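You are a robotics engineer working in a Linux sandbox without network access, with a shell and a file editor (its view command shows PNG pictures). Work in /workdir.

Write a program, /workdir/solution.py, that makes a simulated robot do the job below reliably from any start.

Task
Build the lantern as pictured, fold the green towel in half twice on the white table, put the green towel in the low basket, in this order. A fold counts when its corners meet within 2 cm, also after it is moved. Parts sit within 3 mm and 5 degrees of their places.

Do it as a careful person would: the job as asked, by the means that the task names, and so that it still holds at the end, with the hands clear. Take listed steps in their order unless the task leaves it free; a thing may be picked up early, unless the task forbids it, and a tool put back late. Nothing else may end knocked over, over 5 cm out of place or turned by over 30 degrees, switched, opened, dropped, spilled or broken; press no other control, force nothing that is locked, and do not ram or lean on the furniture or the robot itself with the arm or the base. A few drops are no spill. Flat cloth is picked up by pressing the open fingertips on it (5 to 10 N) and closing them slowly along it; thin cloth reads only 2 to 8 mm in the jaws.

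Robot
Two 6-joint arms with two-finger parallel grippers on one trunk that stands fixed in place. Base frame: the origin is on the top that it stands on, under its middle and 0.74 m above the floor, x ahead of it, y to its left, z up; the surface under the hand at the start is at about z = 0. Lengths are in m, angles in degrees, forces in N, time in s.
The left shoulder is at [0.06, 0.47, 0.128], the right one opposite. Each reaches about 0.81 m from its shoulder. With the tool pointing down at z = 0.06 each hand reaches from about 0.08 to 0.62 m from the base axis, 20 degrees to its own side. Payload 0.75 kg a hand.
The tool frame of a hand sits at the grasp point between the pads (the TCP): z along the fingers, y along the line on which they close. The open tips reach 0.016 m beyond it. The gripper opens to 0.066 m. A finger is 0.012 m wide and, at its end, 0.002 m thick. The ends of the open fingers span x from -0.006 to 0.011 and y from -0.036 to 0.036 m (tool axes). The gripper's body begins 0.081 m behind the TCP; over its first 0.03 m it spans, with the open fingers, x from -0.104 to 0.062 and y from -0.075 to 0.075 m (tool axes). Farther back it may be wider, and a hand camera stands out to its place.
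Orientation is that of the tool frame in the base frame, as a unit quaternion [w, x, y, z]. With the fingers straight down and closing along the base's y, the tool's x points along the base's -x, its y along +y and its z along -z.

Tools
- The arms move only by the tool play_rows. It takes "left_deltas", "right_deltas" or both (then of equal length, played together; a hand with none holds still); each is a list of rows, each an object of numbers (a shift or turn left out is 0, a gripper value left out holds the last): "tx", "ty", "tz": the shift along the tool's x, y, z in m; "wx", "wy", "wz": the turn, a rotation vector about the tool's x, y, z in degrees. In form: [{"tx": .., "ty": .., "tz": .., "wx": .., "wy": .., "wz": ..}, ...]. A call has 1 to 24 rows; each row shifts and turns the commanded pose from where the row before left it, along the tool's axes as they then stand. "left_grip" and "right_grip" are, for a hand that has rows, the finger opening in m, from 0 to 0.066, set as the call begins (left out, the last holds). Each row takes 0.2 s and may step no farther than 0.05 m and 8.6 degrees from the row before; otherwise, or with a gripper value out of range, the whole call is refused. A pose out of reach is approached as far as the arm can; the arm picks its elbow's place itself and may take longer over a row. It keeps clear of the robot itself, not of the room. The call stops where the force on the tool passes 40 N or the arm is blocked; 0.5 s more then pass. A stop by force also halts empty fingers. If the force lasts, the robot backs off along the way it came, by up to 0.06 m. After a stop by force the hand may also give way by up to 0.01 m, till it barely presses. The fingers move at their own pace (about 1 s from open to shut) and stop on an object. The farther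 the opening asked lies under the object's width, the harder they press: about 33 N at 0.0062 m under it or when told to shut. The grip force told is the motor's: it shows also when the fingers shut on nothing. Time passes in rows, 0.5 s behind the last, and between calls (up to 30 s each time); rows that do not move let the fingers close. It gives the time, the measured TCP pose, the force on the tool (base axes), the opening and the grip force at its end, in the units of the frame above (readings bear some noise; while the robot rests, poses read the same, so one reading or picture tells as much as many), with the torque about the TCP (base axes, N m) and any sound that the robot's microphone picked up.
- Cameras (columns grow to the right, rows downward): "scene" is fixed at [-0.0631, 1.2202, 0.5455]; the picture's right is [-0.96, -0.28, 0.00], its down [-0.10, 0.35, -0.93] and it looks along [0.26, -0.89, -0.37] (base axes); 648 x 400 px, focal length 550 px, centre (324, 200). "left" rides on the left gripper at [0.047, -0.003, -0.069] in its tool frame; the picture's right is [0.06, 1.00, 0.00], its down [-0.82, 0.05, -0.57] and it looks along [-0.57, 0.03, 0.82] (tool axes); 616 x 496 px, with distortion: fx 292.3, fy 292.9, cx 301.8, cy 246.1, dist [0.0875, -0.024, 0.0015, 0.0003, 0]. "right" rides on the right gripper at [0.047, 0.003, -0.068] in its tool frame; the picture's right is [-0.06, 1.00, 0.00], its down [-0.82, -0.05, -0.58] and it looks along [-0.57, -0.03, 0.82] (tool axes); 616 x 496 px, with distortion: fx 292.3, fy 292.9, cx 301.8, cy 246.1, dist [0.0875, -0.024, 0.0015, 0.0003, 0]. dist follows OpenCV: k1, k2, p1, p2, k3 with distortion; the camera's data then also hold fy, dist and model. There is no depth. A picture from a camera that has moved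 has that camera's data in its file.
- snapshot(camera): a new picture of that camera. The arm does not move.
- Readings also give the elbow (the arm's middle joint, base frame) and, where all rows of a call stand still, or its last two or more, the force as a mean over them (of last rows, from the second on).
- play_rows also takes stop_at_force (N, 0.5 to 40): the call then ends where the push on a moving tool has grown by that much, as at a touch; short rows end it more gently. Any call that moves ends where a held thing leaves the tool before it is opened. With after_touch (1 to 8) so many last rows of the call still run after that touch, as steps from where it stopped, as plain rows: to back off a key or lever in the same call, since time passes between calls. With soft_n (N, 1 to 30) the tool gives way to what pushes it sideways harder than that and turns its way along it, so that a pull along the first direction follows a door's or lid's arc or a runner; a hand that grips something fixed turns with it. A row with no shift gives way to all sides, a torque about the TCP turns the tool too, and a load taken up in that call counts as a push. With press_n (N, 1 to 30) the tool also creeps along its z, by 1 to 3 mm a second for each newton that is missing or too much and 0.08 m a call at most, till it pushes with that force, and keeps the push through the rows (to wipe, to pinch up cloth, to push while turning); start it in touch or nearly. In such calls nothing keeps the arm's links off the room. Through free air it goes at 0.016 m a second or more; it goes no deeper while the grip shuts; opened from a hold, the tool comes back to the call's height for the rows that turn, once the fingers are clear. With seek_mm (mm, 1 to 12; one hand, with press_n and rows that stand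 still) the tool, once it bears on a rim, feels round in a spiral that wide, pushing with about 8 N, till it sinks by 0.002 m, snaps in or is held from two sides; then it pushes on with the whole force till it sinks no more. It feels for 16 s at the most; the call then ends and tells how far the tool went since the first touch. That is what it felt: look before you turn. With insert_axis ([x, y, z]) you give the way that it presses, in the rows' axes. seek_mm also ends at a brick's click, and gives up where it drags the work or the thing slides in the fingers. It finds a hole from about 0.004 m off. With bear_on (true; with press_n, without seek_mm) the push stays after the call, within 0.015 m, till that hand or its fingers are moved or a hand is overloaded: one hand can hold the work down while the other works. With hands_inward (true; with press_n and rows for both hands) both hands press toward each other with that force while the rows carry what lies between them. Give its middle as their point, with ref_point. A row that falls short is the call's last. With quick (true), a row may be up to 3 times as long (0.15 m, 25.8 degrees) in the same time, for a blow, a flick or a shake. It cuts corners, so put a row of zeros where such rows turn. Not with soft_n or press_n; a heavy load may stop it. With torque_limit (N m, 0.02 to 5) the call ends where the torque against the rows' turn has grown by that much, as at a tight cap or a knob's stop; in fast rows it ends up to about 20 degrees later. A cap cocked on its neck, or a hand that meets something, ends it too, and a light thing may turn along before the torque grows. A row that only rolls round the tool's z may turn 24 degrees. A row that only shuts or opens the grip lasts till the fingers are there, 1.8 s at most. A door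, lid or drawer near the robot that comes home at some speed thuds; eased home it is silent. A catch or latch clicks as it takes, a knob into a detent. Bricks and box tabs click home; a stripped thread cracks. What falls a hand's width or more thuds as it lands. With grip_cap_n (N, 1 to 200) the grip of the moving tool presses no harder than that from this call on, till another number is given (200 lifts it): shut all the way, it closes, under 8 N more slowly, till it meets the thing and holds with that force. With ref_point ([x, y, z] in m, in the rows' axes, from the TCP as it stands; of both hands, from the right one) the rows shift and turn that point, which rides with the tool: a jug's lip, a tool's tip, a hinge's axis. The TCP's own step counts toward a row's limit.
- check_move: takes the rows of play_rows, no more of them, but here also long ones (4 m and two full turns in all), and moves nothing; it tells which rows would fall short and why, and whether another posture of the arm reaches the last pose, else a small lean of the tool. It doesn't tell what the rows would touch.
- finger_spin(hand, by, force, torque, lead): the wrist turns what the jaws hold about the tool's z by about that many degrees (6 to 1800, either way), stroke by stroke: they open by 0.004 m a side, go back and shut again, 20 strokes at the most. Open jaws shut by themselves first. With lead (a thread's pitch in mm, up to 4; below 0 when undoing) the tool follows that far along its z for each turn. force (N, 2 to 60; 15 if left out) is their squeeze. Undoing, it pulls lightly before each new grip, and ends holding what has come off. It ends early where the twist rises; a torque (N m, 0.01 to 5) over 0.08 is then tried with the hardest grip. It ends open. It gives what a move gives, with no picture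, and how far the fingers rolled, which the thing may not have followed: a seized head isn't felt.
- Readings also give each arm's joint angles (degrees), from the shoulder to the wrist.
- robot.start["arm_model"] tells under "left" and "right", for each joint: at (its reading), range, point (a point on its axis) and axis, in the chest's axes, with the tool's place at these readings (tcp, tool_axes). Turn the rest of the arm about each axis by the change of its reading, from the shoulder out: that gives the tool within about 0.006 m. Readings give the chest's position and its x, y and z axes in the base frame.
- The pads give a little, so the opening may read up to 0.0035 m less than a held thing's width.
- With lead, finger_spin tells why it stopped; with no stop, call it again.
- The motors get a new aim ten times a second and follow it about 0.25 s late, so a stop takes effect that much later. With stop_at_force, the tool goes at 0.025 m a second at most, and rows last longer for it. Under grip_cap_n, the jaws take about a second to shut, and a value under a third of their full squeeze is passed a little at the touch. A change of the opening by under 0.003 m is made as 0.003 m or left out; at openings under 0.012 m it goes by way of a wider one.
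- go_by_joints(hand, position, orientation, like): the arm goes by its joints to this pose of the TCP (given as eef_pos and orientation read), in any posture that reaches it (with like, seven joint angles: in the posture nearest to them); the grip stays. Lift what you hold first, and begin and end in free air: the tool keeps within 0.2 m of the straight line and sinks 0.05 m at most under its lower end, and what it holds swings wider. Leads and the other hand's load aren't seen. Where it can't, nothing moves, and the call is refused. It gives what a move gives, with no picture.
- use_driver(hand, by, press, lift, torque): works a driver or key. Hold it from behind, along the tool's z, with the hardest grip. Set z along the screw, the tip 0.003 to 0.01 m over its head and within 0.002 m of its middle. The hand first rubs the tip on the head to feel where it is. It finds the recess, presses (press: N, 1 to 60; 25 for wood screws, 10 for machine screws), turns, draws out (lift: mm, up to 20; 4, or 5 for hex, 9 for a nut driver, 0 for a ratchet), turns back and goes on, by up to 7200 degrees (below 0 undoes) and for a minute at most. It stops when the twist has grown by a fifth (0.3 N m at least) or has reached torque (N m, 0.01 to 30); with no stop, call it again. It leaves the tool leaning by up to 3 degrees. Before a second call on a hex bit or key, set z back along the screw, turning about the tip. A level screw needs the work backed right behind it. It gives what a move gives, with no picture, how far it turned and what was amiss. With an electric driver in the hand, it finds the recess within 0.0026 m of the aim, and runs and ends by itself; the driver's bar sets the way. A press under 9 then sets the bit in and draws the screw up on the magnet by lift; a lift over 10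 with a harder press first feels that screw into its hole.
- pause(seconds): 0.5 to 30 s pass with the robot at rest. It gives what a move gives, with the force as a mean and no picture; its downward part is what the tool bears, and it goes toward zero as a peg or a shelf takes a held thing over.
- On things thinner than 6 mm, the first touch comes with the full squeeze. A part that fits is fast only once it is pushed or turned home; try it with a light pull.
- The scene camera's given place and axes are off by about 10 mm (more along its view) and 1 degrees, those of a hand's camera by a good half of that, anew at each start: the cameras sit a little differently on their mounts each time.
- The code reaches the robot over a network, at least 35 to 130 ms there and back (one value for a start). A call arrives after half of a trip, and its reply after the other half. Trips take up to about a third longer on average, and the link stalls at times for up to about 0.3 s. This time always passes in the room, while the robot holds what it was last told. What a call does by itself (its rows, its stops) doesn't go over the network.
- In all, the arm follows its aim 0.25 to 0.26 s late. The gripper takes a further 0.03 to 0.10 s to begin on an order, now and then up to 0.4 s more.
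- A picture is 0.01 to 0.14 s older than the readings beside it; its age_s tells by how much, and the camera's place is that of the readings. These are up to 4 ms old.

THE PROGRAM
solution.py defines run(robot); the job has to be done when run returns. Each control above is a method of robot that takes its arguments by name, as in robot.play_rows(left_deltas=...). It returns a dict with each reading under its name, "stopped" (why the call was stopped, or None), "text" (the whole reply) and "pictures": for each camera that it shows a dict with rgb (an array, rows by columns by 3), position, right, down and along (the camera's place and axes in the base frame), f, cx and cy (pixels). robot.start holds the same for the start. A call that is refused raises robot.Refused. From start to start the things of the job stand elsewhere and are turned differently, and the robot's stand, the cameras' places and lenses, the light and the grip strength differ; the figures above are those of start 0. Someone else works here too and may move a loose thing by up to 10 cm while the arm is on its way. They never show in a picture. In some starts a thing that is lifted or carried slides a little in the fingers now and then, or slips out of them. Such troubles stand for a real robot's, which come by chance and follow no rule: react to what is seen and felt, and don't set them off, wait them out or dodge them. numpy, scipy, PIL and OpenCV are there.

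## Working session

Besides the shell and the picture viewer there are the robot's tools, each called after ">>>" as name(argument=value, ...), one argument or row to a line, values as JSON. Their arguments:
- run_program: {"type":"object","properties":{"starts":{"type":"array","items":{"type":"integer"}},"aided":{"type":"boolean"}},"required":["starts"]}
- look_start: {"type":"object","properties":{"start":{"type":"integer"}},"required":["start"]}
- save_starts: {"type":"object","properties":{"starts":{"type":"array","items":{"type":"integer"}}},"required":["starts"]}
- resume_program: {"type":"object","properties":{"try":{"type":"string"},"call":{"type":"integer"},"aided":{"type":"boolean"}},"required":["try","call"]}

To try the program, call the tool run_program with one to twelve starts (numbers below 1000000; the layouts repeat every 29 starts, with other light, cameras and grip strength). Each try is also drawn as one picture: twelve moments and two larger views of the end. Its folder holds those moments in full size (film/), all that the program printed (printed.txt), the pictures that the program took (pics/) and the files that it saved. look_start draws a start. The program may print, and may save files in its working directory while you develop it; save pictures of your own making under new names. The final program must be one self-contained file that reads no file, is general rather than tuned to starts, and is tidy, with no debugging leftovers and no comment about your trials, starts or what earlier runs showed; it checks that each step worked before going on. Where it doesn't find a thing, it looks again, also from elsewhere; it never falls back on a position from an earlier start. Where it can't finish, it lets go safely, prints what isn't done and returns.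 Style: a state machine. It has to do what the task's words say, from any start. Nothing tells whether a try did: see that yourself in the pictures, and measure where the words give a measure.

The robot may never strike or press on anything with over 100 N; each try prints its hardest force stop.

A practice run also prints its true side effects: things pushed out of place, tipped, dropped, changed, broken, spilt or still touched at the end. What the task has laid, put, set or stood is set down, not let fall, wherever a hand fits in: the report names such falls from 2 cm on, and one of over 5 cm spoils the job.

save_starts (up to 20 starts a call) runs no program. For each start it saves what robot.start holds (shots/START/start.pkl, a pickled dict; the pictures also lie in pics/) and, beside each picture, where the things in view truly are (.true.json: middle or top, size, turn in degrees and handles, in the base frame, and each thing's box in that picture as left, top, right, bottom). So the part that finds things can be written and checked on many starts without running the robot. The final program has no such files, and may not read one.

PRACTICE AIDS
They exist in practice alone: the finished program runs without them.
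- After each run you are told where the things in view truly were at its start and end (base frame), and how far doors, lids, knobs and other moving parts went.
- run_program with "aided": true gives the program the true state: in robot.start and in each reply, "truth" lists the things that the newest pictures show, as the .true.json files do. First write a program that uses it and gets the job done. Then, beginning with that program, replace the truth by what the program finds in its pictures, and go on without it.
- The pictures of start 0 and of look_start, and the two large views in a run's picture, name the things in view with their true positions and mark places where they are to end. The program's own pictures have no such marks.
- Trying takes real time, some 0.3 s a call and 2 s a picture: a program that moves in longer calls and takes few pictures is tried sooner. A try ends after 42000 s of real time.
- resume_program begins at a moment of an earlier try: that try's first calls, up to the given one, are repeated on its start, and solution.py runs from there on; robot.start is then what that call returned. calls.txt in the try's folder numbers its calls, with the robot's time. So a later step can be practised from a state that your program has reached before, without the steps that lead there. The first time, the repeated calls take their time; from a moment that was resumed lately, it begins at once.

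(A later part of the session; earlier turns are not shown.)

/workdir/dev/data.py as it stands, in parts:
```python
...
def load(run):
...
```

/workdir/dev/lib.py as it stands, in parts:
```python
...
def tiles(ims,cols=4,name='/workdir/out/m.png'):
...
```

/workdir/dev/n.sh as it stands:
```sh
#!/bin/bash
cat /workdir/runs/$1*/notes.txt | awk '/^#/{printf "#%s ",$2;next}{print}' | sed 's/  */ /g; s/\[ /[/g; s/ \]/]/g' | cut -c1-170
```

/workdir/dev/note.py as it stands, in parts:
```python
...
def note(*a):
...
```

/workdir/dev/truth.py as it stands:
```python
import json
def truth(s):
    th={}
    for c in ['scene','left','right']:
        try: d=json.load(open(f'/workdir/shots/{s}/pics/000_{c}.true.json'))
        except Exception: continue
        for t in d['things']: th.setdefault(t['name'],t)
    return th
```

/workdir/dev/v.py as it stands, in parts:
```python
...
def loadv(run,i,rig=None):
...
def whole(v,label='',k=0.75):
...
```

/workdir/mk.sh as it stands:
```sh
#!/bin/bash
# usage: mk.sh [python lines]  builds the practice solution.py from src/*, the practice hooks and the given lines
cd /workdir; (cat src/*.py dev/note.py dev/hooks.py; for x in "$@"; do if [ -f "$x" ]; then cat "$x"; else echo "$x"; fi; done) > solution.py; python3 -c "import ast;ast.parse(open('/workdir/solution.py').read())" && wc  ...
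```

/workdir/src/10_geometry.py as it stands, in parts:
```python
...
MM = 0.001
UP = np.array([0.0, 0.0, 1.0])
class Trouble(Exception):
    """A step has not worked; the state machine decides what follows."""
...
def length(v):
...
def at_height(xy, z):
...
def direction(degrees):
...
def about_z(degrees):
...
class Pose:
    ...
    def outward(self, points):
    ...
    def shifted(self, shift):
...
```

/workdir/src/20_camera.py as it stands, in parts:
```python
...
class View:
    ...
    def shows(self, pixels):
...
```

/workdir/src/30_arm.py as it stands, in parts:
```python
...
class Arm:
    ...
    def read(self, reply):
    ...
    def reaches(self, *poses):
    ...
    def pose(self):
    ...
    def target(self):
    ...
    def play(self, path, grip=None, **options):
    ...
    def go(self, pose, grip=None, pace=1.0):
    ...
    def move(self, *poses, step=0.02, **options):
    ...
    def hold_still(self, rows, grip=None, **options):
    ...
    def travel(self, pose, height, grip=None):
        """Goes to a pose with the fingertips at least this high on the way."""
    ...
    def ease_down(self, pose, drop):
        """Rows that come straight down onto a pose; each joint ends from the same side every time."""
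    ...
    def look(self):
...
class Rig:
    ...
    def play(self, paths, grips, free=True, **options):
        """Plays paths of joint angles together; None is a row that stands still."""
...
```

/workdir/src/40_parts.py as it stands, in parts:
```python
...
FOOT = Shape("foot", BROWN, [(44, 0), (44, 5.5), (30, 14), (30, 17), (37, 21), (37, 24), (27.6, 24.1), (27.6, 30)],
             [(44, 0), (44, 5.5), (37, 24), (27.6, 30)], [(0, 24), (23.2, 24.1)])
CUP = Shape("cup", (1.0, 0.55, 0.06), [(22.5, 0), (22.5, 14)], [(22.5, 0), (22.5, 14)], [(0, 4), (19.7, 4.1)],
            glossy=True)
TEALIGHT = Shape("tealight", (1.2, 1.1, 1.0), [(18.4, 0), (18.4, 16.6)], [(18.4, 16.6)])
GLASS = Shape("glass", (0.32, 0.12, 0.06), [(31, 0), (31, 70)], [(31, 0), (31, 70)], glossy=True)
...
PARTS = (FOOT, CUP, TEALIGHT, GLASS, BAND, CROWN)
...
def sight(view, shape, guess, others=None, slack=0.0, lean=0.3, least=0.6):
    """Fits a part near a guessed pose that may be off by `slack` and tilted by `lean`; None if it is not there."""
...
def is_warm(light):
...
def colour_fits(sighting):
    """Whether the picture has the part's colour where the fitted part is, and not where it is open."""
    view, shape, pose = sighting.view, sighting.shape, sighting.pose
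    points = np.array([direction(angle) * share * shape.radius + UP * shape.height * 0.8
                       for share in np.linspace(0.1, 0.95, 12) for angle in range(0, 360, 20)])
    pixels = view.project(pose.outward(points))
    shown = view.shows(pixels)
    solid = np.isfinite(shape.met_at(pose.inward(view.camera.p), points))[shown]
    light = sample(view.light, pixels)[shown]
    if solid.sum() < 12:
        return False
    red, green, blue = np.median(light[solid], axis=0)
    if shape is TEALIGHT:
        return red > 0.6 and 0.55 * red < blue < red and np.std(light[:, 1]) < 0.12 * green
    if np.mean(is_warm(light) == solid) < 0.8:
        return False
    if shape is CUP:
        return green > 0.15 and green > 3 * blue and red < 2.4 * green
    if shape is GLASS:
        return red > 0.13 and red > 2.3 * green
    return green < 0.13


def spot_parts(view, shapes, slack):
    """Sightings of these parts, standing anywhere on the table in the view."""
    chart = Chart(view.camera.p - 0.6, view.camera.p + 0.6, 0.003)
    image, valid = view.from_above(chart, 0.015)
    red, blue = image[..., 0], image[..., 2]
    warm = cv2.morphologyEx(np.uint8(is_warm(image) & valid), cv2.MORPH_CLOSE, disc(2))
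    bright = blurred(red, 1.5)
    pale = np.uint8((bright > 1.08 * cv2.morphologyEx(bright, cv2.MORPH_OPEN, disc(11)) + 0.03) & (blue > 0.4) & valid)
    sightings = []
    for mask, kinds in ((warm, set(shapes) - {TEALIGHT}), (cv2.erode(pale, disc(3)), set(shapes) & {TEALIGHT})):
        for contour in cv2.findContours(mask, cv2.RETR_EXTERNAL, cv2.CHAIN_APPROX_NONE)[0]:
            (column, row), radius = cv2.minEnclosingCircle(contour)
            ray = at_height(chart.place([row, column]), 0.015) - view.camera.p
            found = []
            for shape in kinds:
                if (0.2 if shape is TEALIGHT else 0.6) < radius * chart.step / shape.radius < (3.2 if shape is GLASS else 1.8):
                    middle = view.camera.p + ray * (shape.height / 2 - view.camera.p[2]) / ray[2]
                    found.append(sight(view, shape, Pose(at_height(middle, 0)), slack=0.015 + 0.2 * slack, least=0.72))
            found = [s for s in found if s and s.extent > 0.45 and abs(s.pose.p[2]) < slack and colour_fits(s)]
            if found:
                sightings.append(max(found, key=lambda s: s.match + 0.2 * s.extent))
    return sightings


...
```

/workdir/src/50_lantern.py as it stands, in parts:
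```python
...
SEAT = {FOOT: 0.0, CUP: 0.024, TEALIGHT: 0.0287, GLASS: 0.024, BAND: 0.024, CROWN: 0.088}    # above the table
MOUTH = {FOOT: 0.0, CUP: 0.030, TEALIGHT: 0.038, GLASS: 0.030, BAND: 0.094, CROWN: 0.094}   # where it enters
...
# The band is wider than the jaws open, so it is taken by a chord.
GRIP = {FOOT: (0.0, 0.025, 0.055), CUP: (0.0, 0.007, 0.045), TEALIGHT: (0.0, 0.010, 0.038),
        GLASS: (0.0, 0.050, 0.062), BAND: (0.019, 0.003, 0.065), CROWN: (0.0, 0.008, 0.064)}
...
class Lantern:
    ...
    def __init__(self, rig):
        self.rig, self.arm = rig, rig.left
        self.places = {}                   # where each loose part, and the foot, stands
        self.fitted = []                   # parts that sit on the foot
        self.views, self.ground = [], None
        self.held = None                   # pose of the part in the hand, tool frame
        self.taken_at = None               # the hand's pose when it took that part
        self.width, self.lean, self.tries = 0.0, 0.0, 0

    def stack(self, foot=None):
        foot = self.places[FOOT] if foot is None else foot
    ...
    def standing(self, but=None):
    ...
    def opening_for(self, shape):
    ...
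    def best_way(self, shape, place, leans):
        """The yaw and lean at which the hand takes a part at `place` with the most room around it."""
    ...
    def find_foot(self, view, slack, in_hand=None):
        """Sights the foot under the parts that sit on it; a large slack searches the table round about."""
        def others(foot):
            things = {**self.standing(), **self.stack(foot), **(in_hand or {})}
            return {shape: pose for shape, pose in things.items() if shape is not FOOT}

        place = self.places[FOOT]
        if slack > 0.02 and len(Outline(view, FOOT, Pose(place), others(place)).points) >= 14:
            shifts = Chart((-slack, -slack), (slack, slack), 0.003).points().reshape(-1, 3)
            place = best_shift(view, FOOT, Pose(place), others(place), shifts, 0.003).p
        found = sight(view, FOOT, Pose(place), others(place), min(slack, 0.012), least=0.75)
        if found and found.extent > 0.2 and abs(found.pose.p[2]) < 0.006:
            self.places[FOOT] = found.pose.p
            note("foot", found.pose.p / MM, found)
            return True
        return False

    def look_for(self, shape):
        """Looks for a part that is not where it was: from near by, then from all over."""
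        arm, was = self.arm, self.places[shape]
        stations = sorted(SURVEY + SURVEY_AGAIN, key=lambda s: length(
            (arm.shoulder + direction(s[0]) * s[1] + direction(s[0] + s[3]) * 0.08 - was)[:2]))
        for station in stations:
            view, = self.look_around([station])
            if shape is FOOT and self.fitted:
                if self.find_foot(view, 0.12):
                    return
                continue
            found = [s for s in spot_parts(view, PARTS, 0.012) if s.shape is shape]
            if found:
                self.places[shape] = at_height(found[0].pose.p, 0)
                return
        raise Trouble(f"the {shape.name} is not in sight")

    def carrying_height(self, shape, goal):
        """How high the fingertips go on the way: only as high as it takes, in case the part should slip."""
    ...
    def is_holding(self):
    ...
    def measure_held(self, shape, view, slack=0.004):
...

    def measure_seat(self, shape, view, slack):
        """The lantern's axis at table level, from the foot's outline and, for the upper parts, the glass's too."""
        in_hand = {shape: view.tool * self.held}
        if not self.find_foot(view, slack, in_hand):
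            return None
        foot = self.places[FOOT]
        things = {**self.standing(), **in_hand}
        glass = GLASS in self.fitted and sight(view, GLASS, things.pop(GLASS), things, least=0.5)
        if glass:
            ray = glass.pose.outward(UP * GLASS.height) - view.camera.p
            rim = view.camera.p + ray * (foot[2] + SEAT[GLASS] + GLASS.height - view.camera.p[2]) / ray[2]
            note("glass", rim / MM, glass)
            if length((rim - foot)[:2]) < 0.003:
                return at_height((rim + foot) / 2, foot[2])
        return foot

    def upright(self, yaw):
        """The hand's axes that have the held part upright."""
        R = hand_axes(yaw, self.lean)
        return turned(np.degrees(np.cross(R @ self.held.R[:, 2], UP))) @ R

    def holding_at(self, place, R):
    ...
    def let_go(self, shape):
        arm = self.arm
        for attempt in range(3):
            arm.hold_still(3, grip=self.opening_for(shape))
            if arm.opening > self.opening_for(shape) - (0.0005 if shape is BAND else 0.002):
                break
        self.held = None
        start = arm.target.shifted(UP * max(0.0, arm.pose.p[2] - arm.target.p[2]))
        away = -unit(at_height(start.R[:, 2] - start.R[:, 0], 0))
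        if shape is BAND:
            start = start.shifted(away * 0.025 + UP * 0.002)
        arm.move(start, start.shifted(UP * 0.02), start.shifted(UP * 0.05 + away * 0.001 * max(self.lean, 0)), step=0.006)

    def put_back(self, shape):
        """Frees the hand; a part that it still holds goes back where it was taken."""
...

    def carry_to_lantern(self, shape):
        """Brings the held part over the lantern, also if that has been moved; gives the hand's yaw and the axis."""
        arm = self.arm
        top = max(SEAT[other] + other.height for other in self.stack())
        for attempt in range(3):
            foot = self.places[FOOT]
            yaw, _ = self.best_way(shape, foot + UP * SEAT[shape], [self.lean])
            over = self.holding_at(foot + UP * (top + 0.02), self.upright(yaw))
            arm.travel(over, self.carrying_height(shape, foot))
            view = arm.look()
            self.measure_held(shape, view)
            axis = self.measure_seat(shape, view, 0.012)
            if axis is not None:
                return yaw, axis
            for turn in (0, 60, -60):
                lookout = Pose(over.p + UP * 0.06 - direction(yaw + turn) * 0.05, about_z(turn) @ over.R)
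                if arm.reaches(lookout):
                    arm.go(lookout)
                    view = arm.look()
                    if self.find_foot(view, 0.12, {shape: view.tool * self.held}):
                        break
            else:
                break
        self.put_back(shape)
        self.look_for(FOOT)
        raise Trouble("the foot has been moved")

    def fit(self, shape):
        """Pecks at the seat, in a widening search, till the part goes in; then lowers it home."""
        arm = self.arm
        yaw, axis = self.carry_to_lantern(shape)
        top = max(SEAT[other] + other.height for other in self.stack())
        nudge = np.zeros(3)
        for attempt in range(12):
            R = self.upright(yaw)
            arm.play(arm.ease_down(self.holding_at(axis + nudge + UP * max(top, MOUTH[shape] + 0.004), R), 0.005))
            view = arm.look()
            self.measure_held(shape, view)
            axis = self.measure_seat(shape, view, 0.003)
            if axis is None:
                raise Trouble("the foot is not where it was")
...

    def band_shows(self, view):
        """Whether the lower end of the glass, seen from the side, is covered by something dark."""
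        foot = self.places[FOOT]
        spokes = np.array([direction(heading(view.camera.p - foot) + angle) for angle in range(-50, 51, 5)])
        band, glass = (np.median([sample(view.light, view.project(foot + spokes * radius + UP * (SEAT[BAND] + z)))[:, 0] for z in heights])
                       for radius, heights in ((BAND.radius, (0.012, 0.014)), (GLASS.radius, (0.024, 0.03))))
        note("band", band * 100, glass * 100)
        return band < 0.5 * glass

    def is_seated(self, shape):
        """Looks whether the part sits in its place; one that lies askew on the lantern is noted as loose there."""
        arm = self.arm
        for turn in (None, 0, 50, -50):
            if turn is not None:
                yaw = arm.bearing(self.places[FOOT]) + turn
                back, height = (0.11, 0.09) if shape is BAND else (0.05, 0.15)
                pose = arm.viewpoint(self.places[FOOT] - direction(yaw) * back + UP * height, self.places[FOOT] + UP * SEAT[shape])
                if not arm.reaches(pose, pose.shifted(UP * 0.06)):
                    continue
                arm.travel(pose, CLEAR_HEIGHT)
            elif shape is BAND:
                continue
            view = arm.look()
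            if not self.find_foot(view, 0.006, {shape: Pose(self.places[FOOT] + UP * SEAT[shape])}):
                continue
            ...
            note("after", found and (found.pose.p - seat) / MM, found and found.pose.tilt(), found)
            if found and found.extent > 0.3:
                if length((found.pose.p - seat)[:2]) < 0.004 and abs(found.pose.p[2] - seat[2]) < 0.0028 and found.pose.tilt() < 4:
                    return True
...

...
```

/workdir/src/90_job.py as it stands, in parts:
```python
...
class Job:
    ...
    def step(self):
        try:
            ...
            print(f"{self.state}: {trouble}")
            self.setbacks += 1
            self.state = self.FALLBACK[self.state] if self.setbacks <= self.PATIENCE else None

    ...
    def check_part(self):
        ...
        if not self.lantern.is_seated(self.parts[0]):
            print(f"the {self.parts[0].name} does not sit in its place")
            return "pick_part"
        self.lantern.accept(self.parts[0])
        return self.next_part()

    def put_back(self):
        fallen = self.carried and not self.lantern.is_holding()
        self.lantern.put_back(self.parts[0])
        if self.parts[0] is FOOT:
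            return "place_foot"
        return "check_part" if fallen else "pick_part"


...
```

```bash
cd /workdir && python3 - <<'EOF'
p='src/40_parts.py'; s=open(p).read()
a=s.index('    if shape is TEALIGHT:\n        return red > 0.6'); b=s.index('def spot_parts')
s=s[:a]+'''    if shape is TEALIGHT:
        return red > 0.6 and 0.55 * red < blue < 1.03 * red and np.std(light[:, 1]) < 0.18 * green
    if shape is GLASS:                     # much of it may only mirror the room
        return np.mean((light[:, 0] > 0.13) & (light[:, 0] > 2.5 * light[:, 1])) > 0.2
    if np.mean(is_warm(light) == solid) < 0.8:
        return False
    if shape is CUP:
        return green > 0.045 and green > 5 * blue and red < 2.6 * green
    return red < 0.17


'''+s[b:]
open(p,'w').write(s)

p='src/50_lantern.py'; s=open(p).read()
s=s.replace("CUP: (0.0, 0.007, 0.045)","CUP: (0.0, 0.008, 0.045)")
s=s.replace("        self.width, self.lean, self.tries = 0.0, 0.0, 0\n","        self.width, self.lean, self.tries = 0.0, 0.0, 0\n        self.foot_lost = False\n")
a=s.index('    def measure_seat'); b=s.index('    def upright')
s=s[:a]+'''    def measure_seat(self, shape, view, slack):
        """The lantern's axis at table level, from the outlines of the foot and the glass; None if neither shows."""
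        in_hand = {shape: view.tool * self.held}
        found = [self.places[FOOT]] if self.find_foot(view, slack, in_hand) else []
        foot, things = self.places[FOOT], {**self.standing(), **in_hand}
        glass = GLASS in self.fitted and sight(view, GLASS, things.pop(GLASS), things, least=0.6)
        if glass and glass.extent > 0.2:
            ray = glass.pose.outward(UP * GLASS.height) - view.camera.p
            rim = view.camera.p + ray * (foot[2] + SEAT[GLASS] + GLASS.height - view.camera.p[2]) / ray[2]
            note("glass", rim / MM, glass)
            if length((rim - foot)[:2]) < 0.004:
                found.append(at_height(rim, foot[2]))
        return np.mean(found, axis=0) if found else None

'''.replace("found = [self.places[FOOT]] if self.find_foot(view, slack, in_hand) else []","seen = self.find_foot(view, slack, in_hand)\n        found = [self.places[FOOT]] if seen else []")+s[b:]
s=s.replace('''        arm = self.arm
        for attempt in range(3):
            arm.hold_still(3, grip=self.opening_for(shape))''','''        arm = self.arm
        start = arm.target.shifted(UP * np.clip(arm.pose.p[2] - arm.target.p[2], 0.0, 0.01))
        if length(start.p - arm.target.p) > 0.001:
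            arm.move(start.shifted(-UP * 0.0005), free=False)
        for attempt in range(3):
            arm.hold_still(3, grip=self.opening_for(shape))''')
s=s.replace('''        start = arm.target.shifted(UP * max(0.0, arm.pose.p[2] - arm.target.p[2]))
        away''','''        away''')
a=s.index('    def carry_to_lantern'); b=s.index('    def band_shows')
s=s[:a]+'''    def carry_to_lantern(self, shape):
        """Brings the held part over the lantern, also if that has been moved; gives the hand's yaw and the axis."""
        arm = self.arm
        top = max(SEAT[other] + other.height for other in self.stack())
        for attempt in range(3):
            foot = self.places[FOOT]
            yaw, _ = self.best_way(shape, foot + UP * SEAT[shape], [self.lean])
            over = self.holding_at(foot + UP * (top + 0.02), self.upright(yaw))
            arm.travel(over, self.carrying_height(shape, foot))
            view = arm.look()
            self.measure_held(shape, view)
            if self.find_foot(view, 0.012, {shape: view.tool * self.held}):
                return yaw, self.places[FOOT]
            for turn in (0, 60, -60):
                lookout = Pose(over.p + UP * 0.04 - direction(yaw + turn) * 0.07, about_z(turn) @ over.R)
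                if arm.reaches(lookout):
                    arm.go(lookout)
                    view = arm.look()
                    if self.find_foot(view, 0.12, {shape: view.tool * self.held}):
                        break
            else:
                break
            if length(self.places[FOOT] - foot) < 0.01:
                return yaw, self.places[FOOT]
        self.foot_lost = True
        raise Trouble("the foot is not where it was")

    def fit(self, shape):
        """Pecks at the seat, in a widening search, till the part goes in; then lowers it home."""
        arm = self.arm
        yaw, axis = self.carry_to_lantern(shape)
        top = max(SEAT[other] + other.height for other in self.stack())
        nudge = np.zeros(3)

        def height():
            return (arm.pose * self.held).p[2] - axis[2]

        for attempt in range(12):
            R = self.upright(yaw)
            arm.play(arm.ease_down(self.holding_at(axis + nudge + UP * max(top, MOUTH[shape] + 0.004), R), 0.005))
            view = arm.look()
            self.measure_held(shape, view)
            nudge = 0.5 * nudge - 0.6 * at_height((arm.pose * self.held).p - axis, 0)
            measured = self.measure_seat(shape, view, 0.003)
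            axis = axis if measured is None else measured
            aim = axis + nudge + direction(137.5 * attempt) * 0.0008 * np.sqrt(max(0, attempt - 1))
            arm.play(arm.ease_down(self.holding_at(aim + UP * (MOUTH[shape] - 0.005), R), 0.010), free=False)
            note("peck", ((arm.pose * self.held).p - axis - UP * MOUTH[shape]) / MM, arm.force)
            if height() > MOUTH[shape] - 0.002:
                continue
            for depth in (0.004, 0.007):
                arm.move(self.holding_at(aim + UP * (SEAT[shape] - depth), R), step=0.003, free=False)
                note("down", ((arm.pose * self.held).p - axis - UP * SEAT[shape]) / MM, arm.force, arm.opening / MM)
                if height() > SEAT[shape] - depth + 0.0015:
                    break
            else:
                self.foot_lost = True
                raise Trouble(f"the {shape.name} meets no seat")
            if not self.is_holding():
                raise Trouble(f"the {shape.name} has slipped")
            if height() < SEAT[shape] + 0.0015:
                self.let_go(shape)
                return
        raise Trouble(f"the {shape.name} does not go in")

'''+s[b:]
s=s.replace('''            if found and found.extent > 0.3:
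''','''            if found and found.extent > 0.3 and found.pose.p[2] > seat[2] - 0.003 and (shape is GLASS or colour_fits(found)):
''').replace("and abs(found.pose.p[2] - seat[2]) < 0.0028 and","and found.pose.p[2] < seat[2] + 0.0025 and")
s=s.replace('''            self.places[FOOT] = found.pose.p
            note("foot"''','''            self.places[FOOT], self.foot_lost = found.pose.p, False
            note("foot"''')
s=s.replace('''            if shape is FOOT and self.fitted:
                if self.find_foot(view, 0.12):
                    return
                continue
            found = [s for s in spot_parts(view, PARTS, 0.012) if s.shape is shape]
            if found:
                self.places[shape] = at_height(found[0].pose.p, 0)
                return
''','''            found = [s for s in spot_parts(view, PARTS, 0.012) if s.shape is shape]
            if found:
                self.places[shape] = at_height(found[0].pose.p, 0)
            if self.find_foot(view, 0.12) if shape is FOOT else found:
                return
''')
open(p,'w').write(s)

p='src/90_job.py'; s=open(p).read()
s=s.replace('''            print(f"the {self.parts[0].name} does not sit in its place")
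            return "pick_part"
''','''            raise Trouble(f"the {self.parts[0].name} does not sit in its place")
''')
s=s.replace('''        self.lantern.put_back(self.parts[0])
''','''        self.lantern.put_back(self.parts[0])
        self.carried = fallen
        if self.lantern.foot_lost:
            self.lantern.look_for(FOOT)
''')
s=s.replace('''            self.setbacks += 1
''','''            self.setbacks += 4 if self.state == "survey" else 1
''')
open(p,'w').write(s)
EOF
./mk.sh; python3 dev/t_col.py 028_start101 028_start102 | grep '!'
```

```text
1310 solution.py
101 glass 0.25/1.2/1.2! 0.27/1.4/1.2
```

>>> run_program(
  starts=[101,102,104,105,106,107],
)

```text
start 101: the program ran to its end; ended at 1093 s after 665 calls; force stops 0; side effects: lantern band is still touched; picture: runs/029_start101/film.png
truly, at the start (base frame, m): lantern foot middle [0.416, 0.208, 0.015], turned -89.0 degrees; lantern cup middle [0.208, 0.188, 0.007], turned -88.0 degrees; lantern tealight middle [0.214, 0.041, 0.009], turned 145.0 degrees; lantern glass middle [0.154, 0.304, 0.035], turned 5.0 degrees; lantern band middle [0.316, 0.342, 0.008], turned 150.0 degrees; lantern crown middle [0.524, 0.315, 0.013], turned 101.0 degrees; green towel middle [0.388, -0.112, 0.004], its own corners [[0.251, -0.344, 0.003], [0.394, -0.221, 0.008], [0.509, 0.128, 0.003], [0.42, -0.054, 0.008]], 81% lying open; white table top [0.35, -0.1, 0.0], turned -90.0 degrees; low basket top [0.405, -0.469, 0.004], turned -91.0 degrees; leaflet middle [0.654, -0.117, 0.133], turned -86.0 degrees; laundry powder box middle [0.7, 0.25, 0.118], turned -90.0 degrees; parts bin middle [0.65, 0.46, 0.063], turned -90.0 degrees; low basket middle [0.405, -0.469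, 0.034], turned -91.0 degrees
truly, at the end (base frame, m): lantern foot middle [0.378, 0.438, 0.015], turned -59.0 degrees; lantern glass middle [0.378, 0.438, 0.059], turned 68.0 degrees; lantern band middle [0.185, 0.099, 0.192], turned 63.0 degrees; green towel middle [0.388, -0.112, 0.004], its own corners [[0.251, -0.344, 0.003], [0.394, -0.221, 0.008], [0.509, 0.128, 0.003], [0.42, -0.054, 0.008]], 81% lying open; white table top [0.35, -0.1, 0.0], turned -90.0 degrees; low basket top [0.405, -0.469, 0.004], turned -91.0 degrees; low basket middle [0.405, -0.469, 0.034], turned -91.0 degrees; parts bin middle [0.395, -0.66, 0.063], turned -90.0 degrees
truly, parts that move: washing machine start button slides from 0 (shut) to 2 (open) mm: -0 at the start, -0 to -0 on the way, -0 at the end
pick_part: the glass has been moved
check_part: the band does not sit in its place
pick_part: the band is not in sight
pick_part: the band is not in sight
pick_part: the band is not in sight
pick_part: the band is not in sight
pick_part: the band is not in sight
pick_part: the band is not in sight
pick_part: the band is not in sight
pick_part: the band is not in sight
pick_part: the band is not in sight
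pick_part: the band is not in sight

start 102: the program ran to its end; ended at 278 s after 162 calls; force stops 0; side effects: none; picture: runs/029_start102/film.png
truly, at the start (base frame, m): lantern foot middle [0.107, 0.12, 0.015], turned 91.0 degrees; lantern cup middle [0.212, 0.229, 0.007], turned 178.0 degrees; lantern tealight middle [0.297, 0.203, 0.009], turned 147.0 degrees; lantern glass middle [0.401, 0.209, 0.035], turned 47.0 degrees; lantern band middle [0.451, 0.375, 0.008], turned 132.0 degrees; lantern crown middle [0.33, 0.401, 0.013], turned 67.0 degrees; green towel middle [0.371, -0.112, 0.004], its own corners [[0.237, -0.346, 0.003], [0.378, -0.221, 0.008], [0.489, 0.13, 0.003], [0.402, -0.053, 0.008]], 81% lying open; white table top [0.35, -0.1, 0.0], turned -90.0 degrees; low basket top [0.41, -0.461, 0.004], turned -89.0 degrees; leaflet middle [0.629, -0.094, 0.133], turned -90.0 degrees; laundry powder box middle [0.7, 0.25, 0.118], turned -90.0 degrees; low basket middle [0.41, -0.461, 0.034], turned -89.0 degrees; parts bin middle [0.65, 0.46, 0.063], turned -90.0 degrees
truly, at the end (base frame, m): lantern foot middle [0.41, 0.491, 0.015], turned 76.0 degrees; lantern glass middle [0.41, 0.492, 0.059], turned -3.0 degrees; lantern band middle [0.41, 0.493, 0.032], turned 69.0 degrees; lantern crown middle [0.409, 0.493, 0.1], turned -25.0 degrees; green towel middle [0.371, -0.112, 0.004], its own corners [[0.237, -0.346, 0.003], [0.378, -0.221, 0.008], [0.489, 0.13, 0.003], [0.402, -0.053, 0.008]], 81% lying open; white table top [0.35, -0.1, 0.0], turned -90.0 degrees; low basket top [0.41, -0.461, 0.004], turned -89.0 degrees; low basket middle [0.41, -0.461, 0.034], turned -89.0 degrees; parts bin middle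 [0.65, 0.46, 0.063], turned -90.0 degrees; laundry powder box middle [0.7, 0.25, 0.118], turned -90.0 degrees; parts bin middle [0.395, -0.66, 0.063], turned -90.0 degrees
truly, parts that move: washing machine start button slides from 0 (shut) to 2 (open) mm: -0 at the start, -0 to -0 on the way, -0 at the end

start 104: the program ran to its end; ended at 343 s after 230 calls; force stops 0; side effects: none; picture: runs/029_start104/film.png
truly, at the start (base frame, m): lantern foot middle [0.127, 0.131, 0.015], turned -65.0 degrees; lantern cup middle [0.387, 0.302, 0.007], turned -59.0 degrees; lantern tealight middle [0.173, 0.39, 0.009], turned 112.0 degrees; lantern glass middle [0.5, 0.312, 0.035], turned -112.0 degrees; lantern band middle [0.266, 0.301, 0.008], turned 157.0 degrees; lantern crown middle [0.335, 0.166, 0.013], turned 155.0 degrees; green towel middle [0.381, -0.114, 0.004], its own corners [[0.229, -0.336, 0.003], [0.38, -0.224, 0.008], [0.519, 0.117, 0.003], [0.418, -0.058, 0.008]], 81% lying open; white table top [0.35, -0.1, 0.0], turned -90.0 degrees; low basket top [0.369, -0.461, 0.004], turned -90.0 degrees; leaflet middle [0.643, -0.122, 0.133], turned -83.0 degrees; laundry powder box middle [0.7, 0.25, 0.118], turned -90.0 degrees; low basket middle [0.369, -0.461, 0.034], turned -90.0 degrees; parts bin middle [0.65, 0.46, 0.063], turned -90.0 degrees
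truly, at the end (base frame, m): lantern foot middle [0.325, 0.409, 0.015], turned 1.0 degrees; lantern cup middle [0.325, 0.409, 0.031], turned -45.0 degrees; lantern tealight middle [0.173, 0.39, 0.009], turned 112.0 degrees; lantern glass middle [0.5, 0.312, 0.035], turned -112.0 degrees; lantern band middle [0.266, 0.301, 0.008], turned 157.0 degrees; lantern crown middle [0.335, 0.166, 0.013], turned 155.0 degrees; green towel middle [0.381, -0.114, 0.004], its own corners [[0.229, -0.336, 0.003], [0.38, -0.224, 0.008], [0.519, 0.117, 0.003], [0.418, -0.058, 0.008]], 81% lying open; white table top [0.35, -0.1, 0.0], turned -90.0 degrees; low basket top [0.369, -0.461, 0.004], turned -90.0 degrees; low basket middle [0.369, -0.461, 0.034], turned -90.0 degrees; parts bin middle [0.395, -0.66, 0.063], turned -90.0 degrees
truly, parts that move: washing machine start button slides from 0 (shut) to 2 (open) mm: -0 at the start, -0 to -0 on the way, -0 at the end
pick_part: a finger has come down on the tealight
pick_part: a finger has come down on the tealight
pick_part: a finger has come down on the tealight
pick_part: a finger has come down on the tealight
pick_part: a finger has come down on the tealight
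pick_part: a finger has come down on the tealight
pick_part: a finger has come down on the tealight
pick_part: a finger has come down on the tealight
pick_part: a finger has come down on the tealight
pick_part: a finger has come down on the tealight
pick_part: a finger has come down on the tealight

start 105: the program ran to its end; ended at 615 s after 348 calls; force stops 0; side effects: lantern light is still touched; picture: runs/029_start105/film.png
truly, at the start (base frame, m): lantern foot middle [0.22, 0.243, 0.015], turned 10.0 degrees; lantern cup middle [0.559, 0.276, 0.007], turned 143.0 degrees; lantern tealight middle [0.473, 0.512, 0.009], turned -40.0 degrees; lantern glass middle [0.501, 0.367, 0.035], turned 1.0 degrees; lantern band middle [0.318, 0.545, 0.008], turned 138.0 degrees; lantern crown middle [0.392, 0.353, 0.013], turned -160.0 degrees; green towel middle [0.371, -0.012, 0.004], its own corners [[0.238, -0.246, 0.003], [0.378, -0.121, 0.008], [0.489, 0.23, 0.003], [0.402, 0.047, 0.008]], 81% lying open; white table top [0.35, 0.0, 0.0], turned -90.0 degrees; low basket top [0.39, -0.364, 0.004], turned -91.0 degrees; laundry powder box middle [0.7, 0.35, 0.118], turned -90.0 degrees; parts bin middle [0.65, 0.56, 0.063], turned -90.0 degrees; leaflet middle [0.662, 0.006, 0.133], turned -92.0 degrees; low basket middle [0.39, -0.364, 0.034], turned -91.0 degrees
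truly, at the end (base frame, m): lantern foot middle [0.394, 0.467, 0.015], turned 66.0 degrees; lantern cup middle [0.395, 0.467, 0.031], turned -137.0 degrees; lantern tealight middle [0.39, 0.463, 0.047], turned 16.0 degrees; lantern glass middle [0.501, 0.367, 0.035], turned 1.0 degrees; lantern band middle [0.318, 0.545, 0.008], turned 138.0 degrees; lantern crown middle [0.392, 0.353, 0.013], turned -160.0 degrees; green towel middle [0.371, -0.012, 0.004], its own corners [[0.238, -0.246, 0.003], [0.378, -0.121, 0.008], [0.489, 0.23, 0.003], [0.402, 0.047, 0.008]], 81% lying open; white table top [0.35, 0.0, 0.0], turned -90.0 degrees; low basket top [0.39, -0.364, 0.004], turned -91.0 degrees; low basket middle [0.39, -0.364, 0.034], turned -91.0 degrees; parts bin middle [0.65, 0.56, 0.063], turned -90.0 degrees; laundry powder box middle [0.7, 0.35, 0.118], turned -90.0 degrees; parts bin middle [0.395, -0.56, 0.063], turned -90.0 degrees
fit_part: the tealight is not held as it should be
fit_part: the tealight is not held as it should be
fit_part: the left hand cannot reach [0.4 0.5 0.1]
fit_part: the left hand cannot reach [0.4 0.5 0.1]
fit_part: the left hand cannot reach [0.4 0.5 0.1]
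fit_part: the tealight is not held as it should be
fit_part: the tealight does not go in
fit_part: the left hand cannot reach [0.4 0.5 0.1]
fit_part: the left hand cannot reach [0.4 0.5 0.1]
fit_part: the left hand cannot reach [0.4 0.5 0.1]
fit_part: the left hand cannot reach [0.4 0.5 0.1]

start 106: the program ran to its end; ended at 961 s after 618 calls; force stops 0; side effects: lantern band is still touched; picture: runs/029_start106/film.png
truly, at the start (base frame, m): lantern foot middle [0.106, 0.314, 0.015], turned 138.0 degrees; lantern cup middle [0.279, 0.53, 0.007], turned 154.0 degrees; lantern tealight middle [0.551, 0.475, 0.009], turned -55.0 degrees; lantern glass middle [0.467, 0.395, 0.035], turned 24.0 degrees; lantern band middle [0.285, 0.616, 0.008], turned -81.0 degrees; lantern crown middle [0.273, 0.359, 0.013], turned 15.0 degrees; green towel middle [0.384, 0.084, 0.004], its own corners [[0.235, -0.141, 0.003], [0.385, -0.026, 0.008], [0.519, 0.317, 0.003], [0.42, 0.14, 0.008]], 81% lying open; white table top [0.35, 0.1, 0.0], turned -90.0 degrees; low basket top [0.371, -0.259, 0.004], turned -92.0 degrees; parts bin middle [0.395, -0.46, 0.063], turned -90.0 degrees; low basket middle [0.371, -0.259, 0.034], turned -92.0 degrees; parts bin middle [0.65, -0.46, 0.063], turned -90.0 degrees; lid middle [0.7, -0.25, 0.249], turned -90.0 degrees; fabric softener middle [0.7, -0.25, 0.132], turned -90.0 degrees
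truly, at the end (base frame, m): lantern foot middle [0.374, 0.55, 0.015], turned -128.0 degrees; lantern glass middle [0.373, 0.549, 0.059], turned 55.0 degrees; lantern band middle [0.288, 0.074, 0.195], turned -150.0 degrees; green towel middle [0.384, 0.084, 0.004], its own corners [[0.235, -0.141, 0.003], [0.385, -0.026, 0.008], [0.519, 0.317, 0.003], [0.42, 0.14, 0.008]], 81% lying open; white table top [0.35, 0.1, 0.0], turned -90.0 degrees; low basket top [0.371, -0.259, 0.004], turned -92.0 degrees; low basket middle [0.371, -0.259, 0.034], turned -92.0 degrees; parts bin middle [0.395, -0.46, 0.063], turned -90.0 degrees; leaflet middle [0.632, 0.118, 0.133], turned -90.0 degrees
place_foot: stopped in row 5 (left hand): the held thing left the tool
place_foot: stopped in row 5 (left hand): the held thing left the tool
pick_part: the fingers have missed the band
check_part: the band does not sit in its place
pick_part: the band is not in sight
pick_part: the band is not in sight
pick_part: the band is not in sight
pick_part: the band is not in sight
pick_part: the band is not in sight
pick_part: the band is not in sight
pick_part: the band is not in sight
pick_part: the band is not in sight
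pick_part: the band is not in sight

start 107: the program ran to its end; ended at 660 s after 377 calls; force stops 0; side effects: lantern glass is still touched; picture: runs/029_start107/film.png
truly, at the start (base frame, m): lantern foot middle [0.299, 0.406, 0.015], turned 133.0 degrees; lantern cup middle [0.338, 0.16, 0.007], turned 165.0 degrees; lantern tealight middle [0.367, 0.3, 0.009], turned 78.0 degrees; lantern glass middle [0.567, 0.192, 0.035], turned 173.0 degrees; lantern band middle [0.455, 0.354, 0.008], turned 94.0 degrees; lantern crown middle [0.441, 0.171, 0.013], turned -93.0 degrees; green towel middle [0.384, -0.1, 0.004], its own corners [[0.233, -0.323, 0.003], [0.384, -0.21, 0.008], [0.521, 0.132, 0.003], [0.42, -0.044, 0.008]], 82% lying open; white table top [0.35, -0.1, 0.0], turned -90.0 degrees; low basket top [0.397, -0.458, 0.004], turned -91.0 degrees; leaflet middle [0.645, -0.099, 0.133], turned -88.0 degrees; laundry powder box middle [0.7, 0.25, 0.118], turned -90.0 degrees; low basket middle [0.397, -0.458, 0.034], turned -91.0 degrees
truly, at the end (base frame, m): lantern foot middle [0.299, 0.406, 0.015], turned 133.0 degrees; lantern cup middle [0.299, 0.406, 0.031], turned -160.0 degrees; lantern tealight middle [0.299, 0.407, 0.037], turned 72.0 degrees; lantern glass middle [0.268, 0.471, 0.143], turned 158.0 degrees; lantern band middle [0.455, 0.354, 0.008], turned 94.0 degrees; lantern crown middle [0.441, 0.171, 0.013], turned -93.0 degrees; green towel middle [0.384, -0.1, 0.004], its own corners [[0.233, -0.323, 0.003], [0.384, -0.21, 0.008], [0.521, 0.132, 0.003], [0.42, -0.044, 0.008]], 82% lying open; white table top [0.35, -0.1, 0.0], turned -90.0 degrees; low basket top [0.397, -0.458, 0.004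], turned -91.0 degrees; low basket middle [0.397, -0.458, 0.034], turned -91.0 degrees; parts bin middle [0.65, 0.46, 0.063], turned -90.0 degrees; parts bin middle [0.395, -0.66, 0.063], turned -90.0 degrees
truly, parts that move: washing machine start button slides from 0 (shut) to 2 (open) mm: -0 at the start, -0 to -0 on the way, -0 at the end
pick_part: the tealight has been moved
fit_part: the foot is not where it was
fit_part: the foot is not where it was
fit_part: the foot is not where it was
fit_part: the foot is not where it was
fit_part: the foot is not where it was
fit_part: the foot is not where it was
fit_part: the foot is not where it was
fit_part: the foot is not where it was
fit_part: the foot is not where it was
pick_part: stopped in row 4 (left hand): the held thing left the tool
fit_part: the foot is not where it was
```

```bash
cd /workdir && for s in 101 106; do dev/n.sh 029_start$s | awk '/pick band/{c=1} c' | grep -v "^foot\|^glass" | head -22 | cut -c1-120 | grep -v "==.*pick_part\|==.*put_back"; echo; done; echo 104; dev/n.sh 029_start104 | awk '/pick tea/{c=1} c' | head -7; echo 105;  dev/n.sh 029_start105 | awk '/pick tea/{c=1} c' | head -44 | grep -v "^foot"; echo 107;  dev/n.sh 029_start107 | awk '/pick glass/{c=1} c' | head -12
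```

```text
#53 pick band -34.8 -10 [308.6 342.6 -0.7] [0.76 0.76]
#54 pick band -34.8 -10 [308.9 342.6 -1.] [0.78 0.78]
gripped 65.1 [1. -1.6 0.] [-1.9 0.9 2.2]
#55 held [-17. 0.2 16.3] [-0.1 0.] [0.98 0.87] 65.1
== fit_part call 154 real 317
#56 held [-17.1 0.2 16.4] [-0.1 0.5] [0.96 0.80] 65.1
#57 held [-17.1 0.2 16.3] [0.1 0.2] [0.97 0.81] 65.1
peck [0. 0.6 -4.9] [1.3 -1. 2.1]
down [0.8 0.2 -2.9] [-0.3 0.4 8.3] 64.9
down [0.7 0.2 -3.4] [-2.3 -1. 14.] 64.6
== check_part call 167 real 361

#44 pick band 18.0 -10 [290. 614.4 -1.4] [0.81 0.81]
#45 pick band 18.0 -10 [289.9 614.4 -1.6] [0.83 0.82]
gripped 61.6 [-0.2 -1.2 0.5] [-3.7 -2. 0.1]
#46 pick band 11.4 -10 [302.9 617.3 -1.6] [0.87 0.87]
#47 pick band 11.4 -10 [302.5 617.5 -1.2] [0.85 0.85]
gripped 65.2 [1.2 -1.2 -0.4] [-4.1 -2.8 1.]
#48 held [-16.6 -0.2 16.] [-0.8 -0.1] [0.89 0.74] 65.2
== fit_part call 148 real 309
#49 held [-16.8 -0.2 16.4] [0.2 -0.2] [0.95 0.80] 65.2
#50 held [-16.8 -0.2 16.4] [-0.1 -0.4] [0.95 0.79] 65.2
peck [-0.8 1.4 -3.4] [-0.5 0.7 1.9]
down [-0.1 1.4 -2.3] [0.5 -0.8 7.] 64.8
== check_part call 160 real 350

104
#28 pick tealight 84.1 25 [170.8 382.9 4.] [1.00 1.00]
#29 pick tealight 84.1 25 [170.8 383. 3.3] [1.00 1.00]
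== put_back call 85 real 179
== pick_part call 88 real 183
#30 pick tealight 86.7 25 [170.7 382.4 4.3] [1.00 1.00]
#31 pick tealight 86.7 25 [171.1 383. 3.7] [0.99 0.99]
== put_back call 99 real 195
105
#28 pick tealight 57.0 15 [471.6 512.7 -0.3] [0.99 0.99]
#29 pick tealight 57.0 15 [471.4 511.6 0.2] [0.83 0.83]
gripped 36.0 [0. -1.6 -0.9] [1.4 -0.4 5.3]
#30 held [-0.7 0.2 31.1] [-0.5 1.8] [0.65 0.48] 36.0
== fit_part call 80 real 179
#31 == put_back call 82 real 185
== pick_part call 87 real 197
#32 pick tealight 10.6 25 [473.3 514. -0.2] [0.98 0.98]
#33 pick tealight 10.6 25 [479.9 513.3 -5.8] [0.61 0.61]
gripped 35.8 [-0. 0.4 -0.1] [-1.8 -1. 5.3]
#34 held [2.8 -0.7 28.1] [2.3 -2.8] [0.79 0.54] 35.8
== fit_part call 96 real 213
#35 held [0.1 -2.9 30.1] [-0.8 -1.2] [0.67 0.50] 35.8
#36 == put_back call 100 real 220
== pick_part call 105 real 231
#37 pick tealight -55.6 35 [473.9 512.4 -0.6] [1.00 1.00]
#38 pick tealight -55.6 35 [475.3 511.6 -1.7] [0.68 0.68]
gripped 35.8 [0.7 -1.4 0.] [-2.8 -1.6 4.1]
#39 held [9.3 3.4 15.6] [1.4 1.6] [0.51 0.34] 35.8
== fit_part call 114 real 247
#40 held [10.5 -0.2 23.6] [1.5 -2.5] [0.82 0.50] 35.8
#41 held [9.1 -1.2 25.] [2.4 -1.7] [0.66 0.41] 35.8
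== put_back call 119 real 263
== pick_part call 125 real 280
#42 pick tealight -52.1 35 [474.8 515.8 -0.9] [1.00 1.00]
#43 pick tealight -52.1 35 [477.7 513.6 -2.5] [0.67 0.67]
gripped 35.8 [-0.1 0.2 -0.5] [0.8 0.8 4.]
#44 held [6.9 -5.2 15.6] [-0. -1.2] [0.63 0.44] 35.8
== fit_part call 134 real 294
#45 held [7.5 -0.5 25.1] [0.6 -1.1] [0.90 0.58] 35.8
#46 held [7.5 -0.6 25.3] [-0.2 -0.4] [0.81 0.52] 35.8
== put_back call 139 real 308
== pick_part call 146 real 327
#47 pick tealight -58.1 35 [474.4 515.9 -0.6] [1.00 1.00]
#48 pick tealight -58.1 35 [478.3 512.8 -3.3] [0.66 0.66]
gripped 36.0 [-0.8 -0.5 -1.2] [-1.5 -0.8 4.]
#49 held [7.1 3.6 16.3] [1.9 2.4] [0.56 0.39] 36.0
== fit_part call 155 real 341
#50 held [4.4 2.7 19.6] [0.5 0.2] [0.58 0.43] 36.0
107
#32 pick glass -54.2 25 [575.4 184.5 -0.9] [0.89 0.89]
#33 pick glass -54.2 25 [575.2 184.7 -1.4] [0.84 0.68]
gripped 61.4 [0.3 0.1 -0.1] [-1.5 1. 4.3]
#34 held [23.8 -0.1 63.6] [1.4 0.4] [0.67 0.50] 61.4
== fit_part call 95 real 189
#35 held [23.7 0.1 62.7] [-1. -0.8] [0.81 0.61] 61.4
#36 #37 #38 == put_back call 104 real 212
#39 foot [310.7 401.2 -0.5] [0.84 0.62]
== pick_part call 114 real 236
#40 pick glass -50.5 25 [573.8 183.2 -1.5] [0.92 0.92]
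#41 pick glass -50.5 25 [573.6 183.4 -1.3] [0.82 0.68]
gripped 61.1 [1.5 1.3 1.] [-0.7 0.6 3.7]
```

```bash
cd /workdir && cat > dev/vv.py <<'EOF'
import sys; sys.path.insert(0,'/workdir/dev')
from v import *
ims=[]
for a in sys.argv[3:]:
    run,ids=a.split(':')
    for i in ids.split(','): ims.append(whole(loadv(run,int(i)),run[-3:]+':'+i,float(sys.argv[2])))
tiles(ims,int(sys.argv[1]))
EOF
python3 dev/vv.py 4 0.55 029_start101:58 029_start104:28,29 029_start105:29,30,33,38,39 029_start107:35,36,37,39; python3 - <<'EOF'
import pickle
for r,i in (('029_start101',58),('029_start106',51),('029_start104',29),('029_start105',30)):
    d=pickle.load(open(f'/workdir/runs/{r}/v{i:03d}.pkl','rb')); print(r,d['opening'],d['joints'].round(),d['errors'].round(1))
EOF
sed -n '160,168p' runs/029_start101/calls.txt
```

```text
029_start101 0.0638 [ -6. -38. 154.   2.  35.   1.] [ 1.   0.3 -0.1 -1.4  2.5 -1.4  1.1 -0.5 -0.1  0.1  0.1 -0. ]
029_start106 0.0644 [ 15. -33. 151.  -2.  37.   1.] [-0.9  0.1  0.1  1.7 -1.1 -1.2  0.8 -0.6  0.1  0.1  0.  -0. ]
029_start104 0.0495 [ -62.  -15.  146.   20.   70. -150.] [ 1.3  0.1 -0.2 -5.   0.6 -2.8  1.5 -0.3 -0.1  0.1 -0.  -0. ]
029_start105 0.036 [ -0.  12. 107.  15.  53. -67.] [-0.4 -0.   0.2  1.2  0.2  0.3  0.7 -0.5 -0.1  0.1  0.   0. ]
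160 263.7 s play_rows
161 265.4 s play_rows
162 266.4 s play_rows
163 267.2 s play_rows
164 268.3 s play_rows
165 269.5 s play_rows
166 270.6 s play_rows
167 274.2 s play_rows
168 277.3 s play_rows
```

View /workdir/out/m.png

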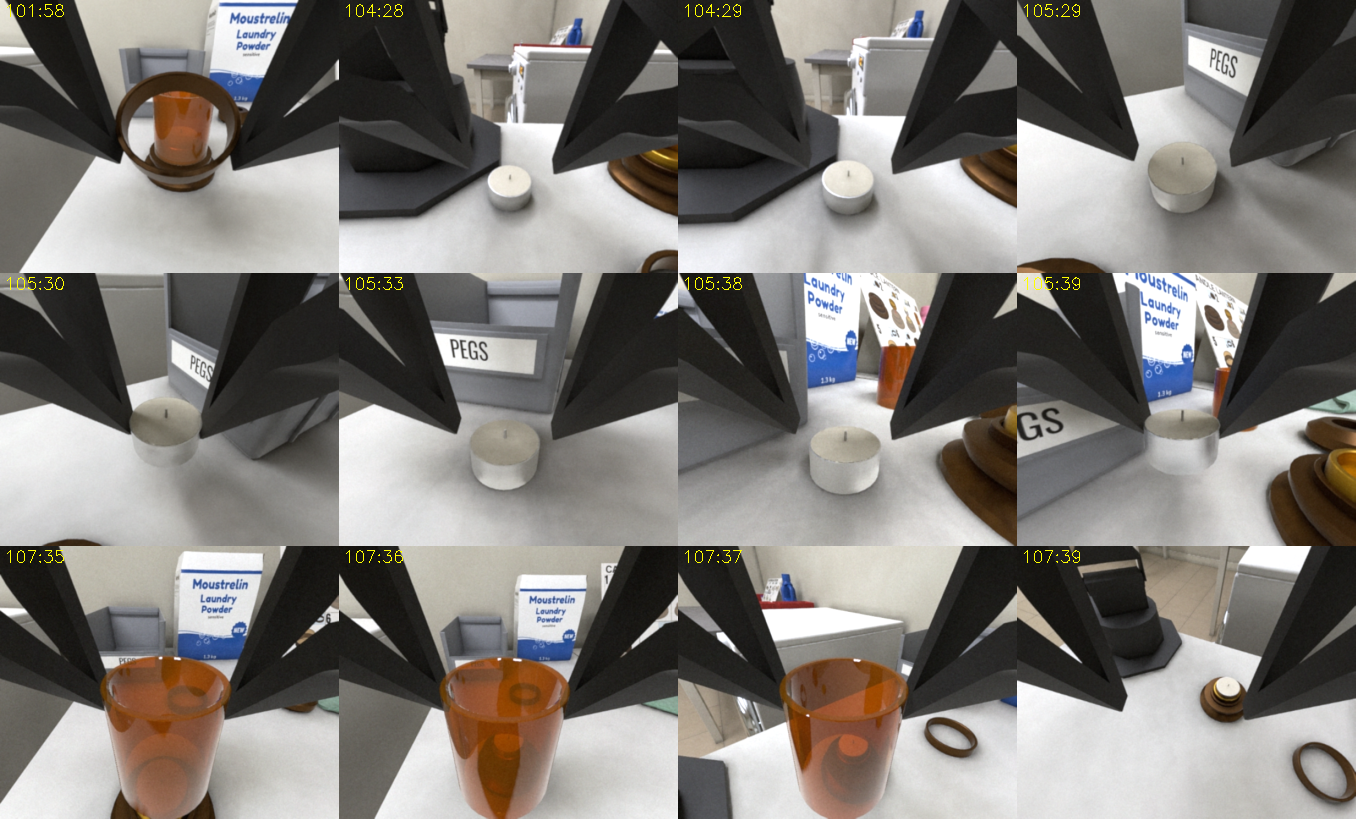

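```bash
cd /workdir && for r in 028_start100 028_start101 028_start103 029_start102; do dev/n.sh $r | awk '/pick band/{c=1} c' | grep -m1 "^down"; done; cat > solution.py <<'EOF'
Z=[dict(tx=0.0)]
def run(robot):
    def g(w=None,n=3,**k):
        if w is not None: k['left_grip']=w
        r=robot.play_rows(left_deltas=Z*n,**k); print(w,k.get('grip_cap_n'),r['left_gripper_width'],r['left_grasp_force'],[l for l in r['text'].split('\n') if not l.startswith(('left','right','t:','chest'))])
        return r['left_gripper_width']
    g(); g(0.066); g(0.066,10); g(0.0659); g(0.066,3,grip_cap_n=200); g(0.066); g(0.060); g(0.066); g(0.066,3,grip_cap_n=1); g(0.066,10)
EOF
```

```text
down [0.8 1. -1.5] [-0.5 0.3 7.3] 64.6
down [0.5 -0.1 -1.4] [-1.2 0.6 9.9] 63.7
down [0.9 0.9 -1.1] [-1.3 -0.6 10.2] 65.0
down [0.9 1.1 -0.4] [-0.6 -1. 9.8] 65.2
```

>>> resume_program(
  try="029_start101",
  call=163,
)

```text
start 101: the program ran to its end; ended at 282 s after 10 calls; force stops 0; side effects: lantern band is still touched; picture: runs/030_start101/film.png
truly, at the start (base frame, m): lantern foot middle [0.416, 0.208, 0.015], turned -89.0 degrees; lantern cup middle [0.208, 0.188, 0.007], turned -88.0 degrees; lantern tealight middle [0.214, 0.041, 0.009], turned 145.0 degrees; lantern glass middle [0.154, 0.304, 0.035], turned 5.0 degrees; lantern band middle [0.316, 0.342, 0.008], turned 150.0 degrees; lantern crown middle [0.524, 0.315, 0.013], turned 101.0 degrees; green towel middle [0.388, -0.112, 0.004], its own corners [[0.251, -0.344, 0.003], [0.394, -0.221, 0.008], [0.509, 0.128, 0.003], [0.42, -0.054, 0.008]], 81% lying open; white table top [0.35, -0.1, 0.0], turned -90.0 degrees; low basket top [0.405, -0.469, 0.004], turned -91.0 degrees;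 leaflet middle [0.654, -0.117, 0.133], turned -86.0 degrees; laundry powder box middle [0.7, 0.25, 0.118], turned -90.0 degrees; parts bin middle [0.65, 0.46, 0.063], turned -90.0 degrees; low basket middle [0.405, -0.469, 0.034], turned -91.0 degrees
truly, at the end (base frame, m): lantern foot middle [0.398, 0.438, 0.015], turned -57.0 degrees; lantern glass middle [0.399, 0.438, 0.059], turned 71.0 degrees; lantern band middle [0.4, 0.438, 0.032], turned -178.0 degrees; lantern crown middle [0.524, 0.315, 0.013], turned 101.0 degrees; green towel middle [0.388, -0.112, 0.004], its own corners [[0.251, -0.344, 0.003], [0.394, -0.221, 0.008], [0.509, 0.128, 0.003], [0.42, -0.054, 0.008]], 81% lying open; white table top [0.35, -0.1, 0.0], turned -90.0 degrees; low basket top [0.405, -0.469, 0.004], turned -91.0 degrees; parts bin middle [0.65, 0.46, 0.063], turned -90.0 degrees; low basket middle [0.405, -0.469, 0.034], turned -91.0 degrees; laundry powder box middle [0.7, 0.25, 0.118], turned -90.0 degrees; parts bin middle [0.395, -0.66, 0.063], turned -90.0 degrees
None None 0.0646 9.8 []
0.066 None 0.0646 9.5 []
0.066 None 0.0646 9.7 []
0.0659 None 0.0646 9.8 []
0.066 200 0.0646 9.4 []
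0.066 None 0.0646 9.8 []
0.06 None 0.0644 25.5 []
0.066 None 0.066 0.0 []
0.066 1 0.066 0.1 []
0.066 None 0.066 0.1 []
```

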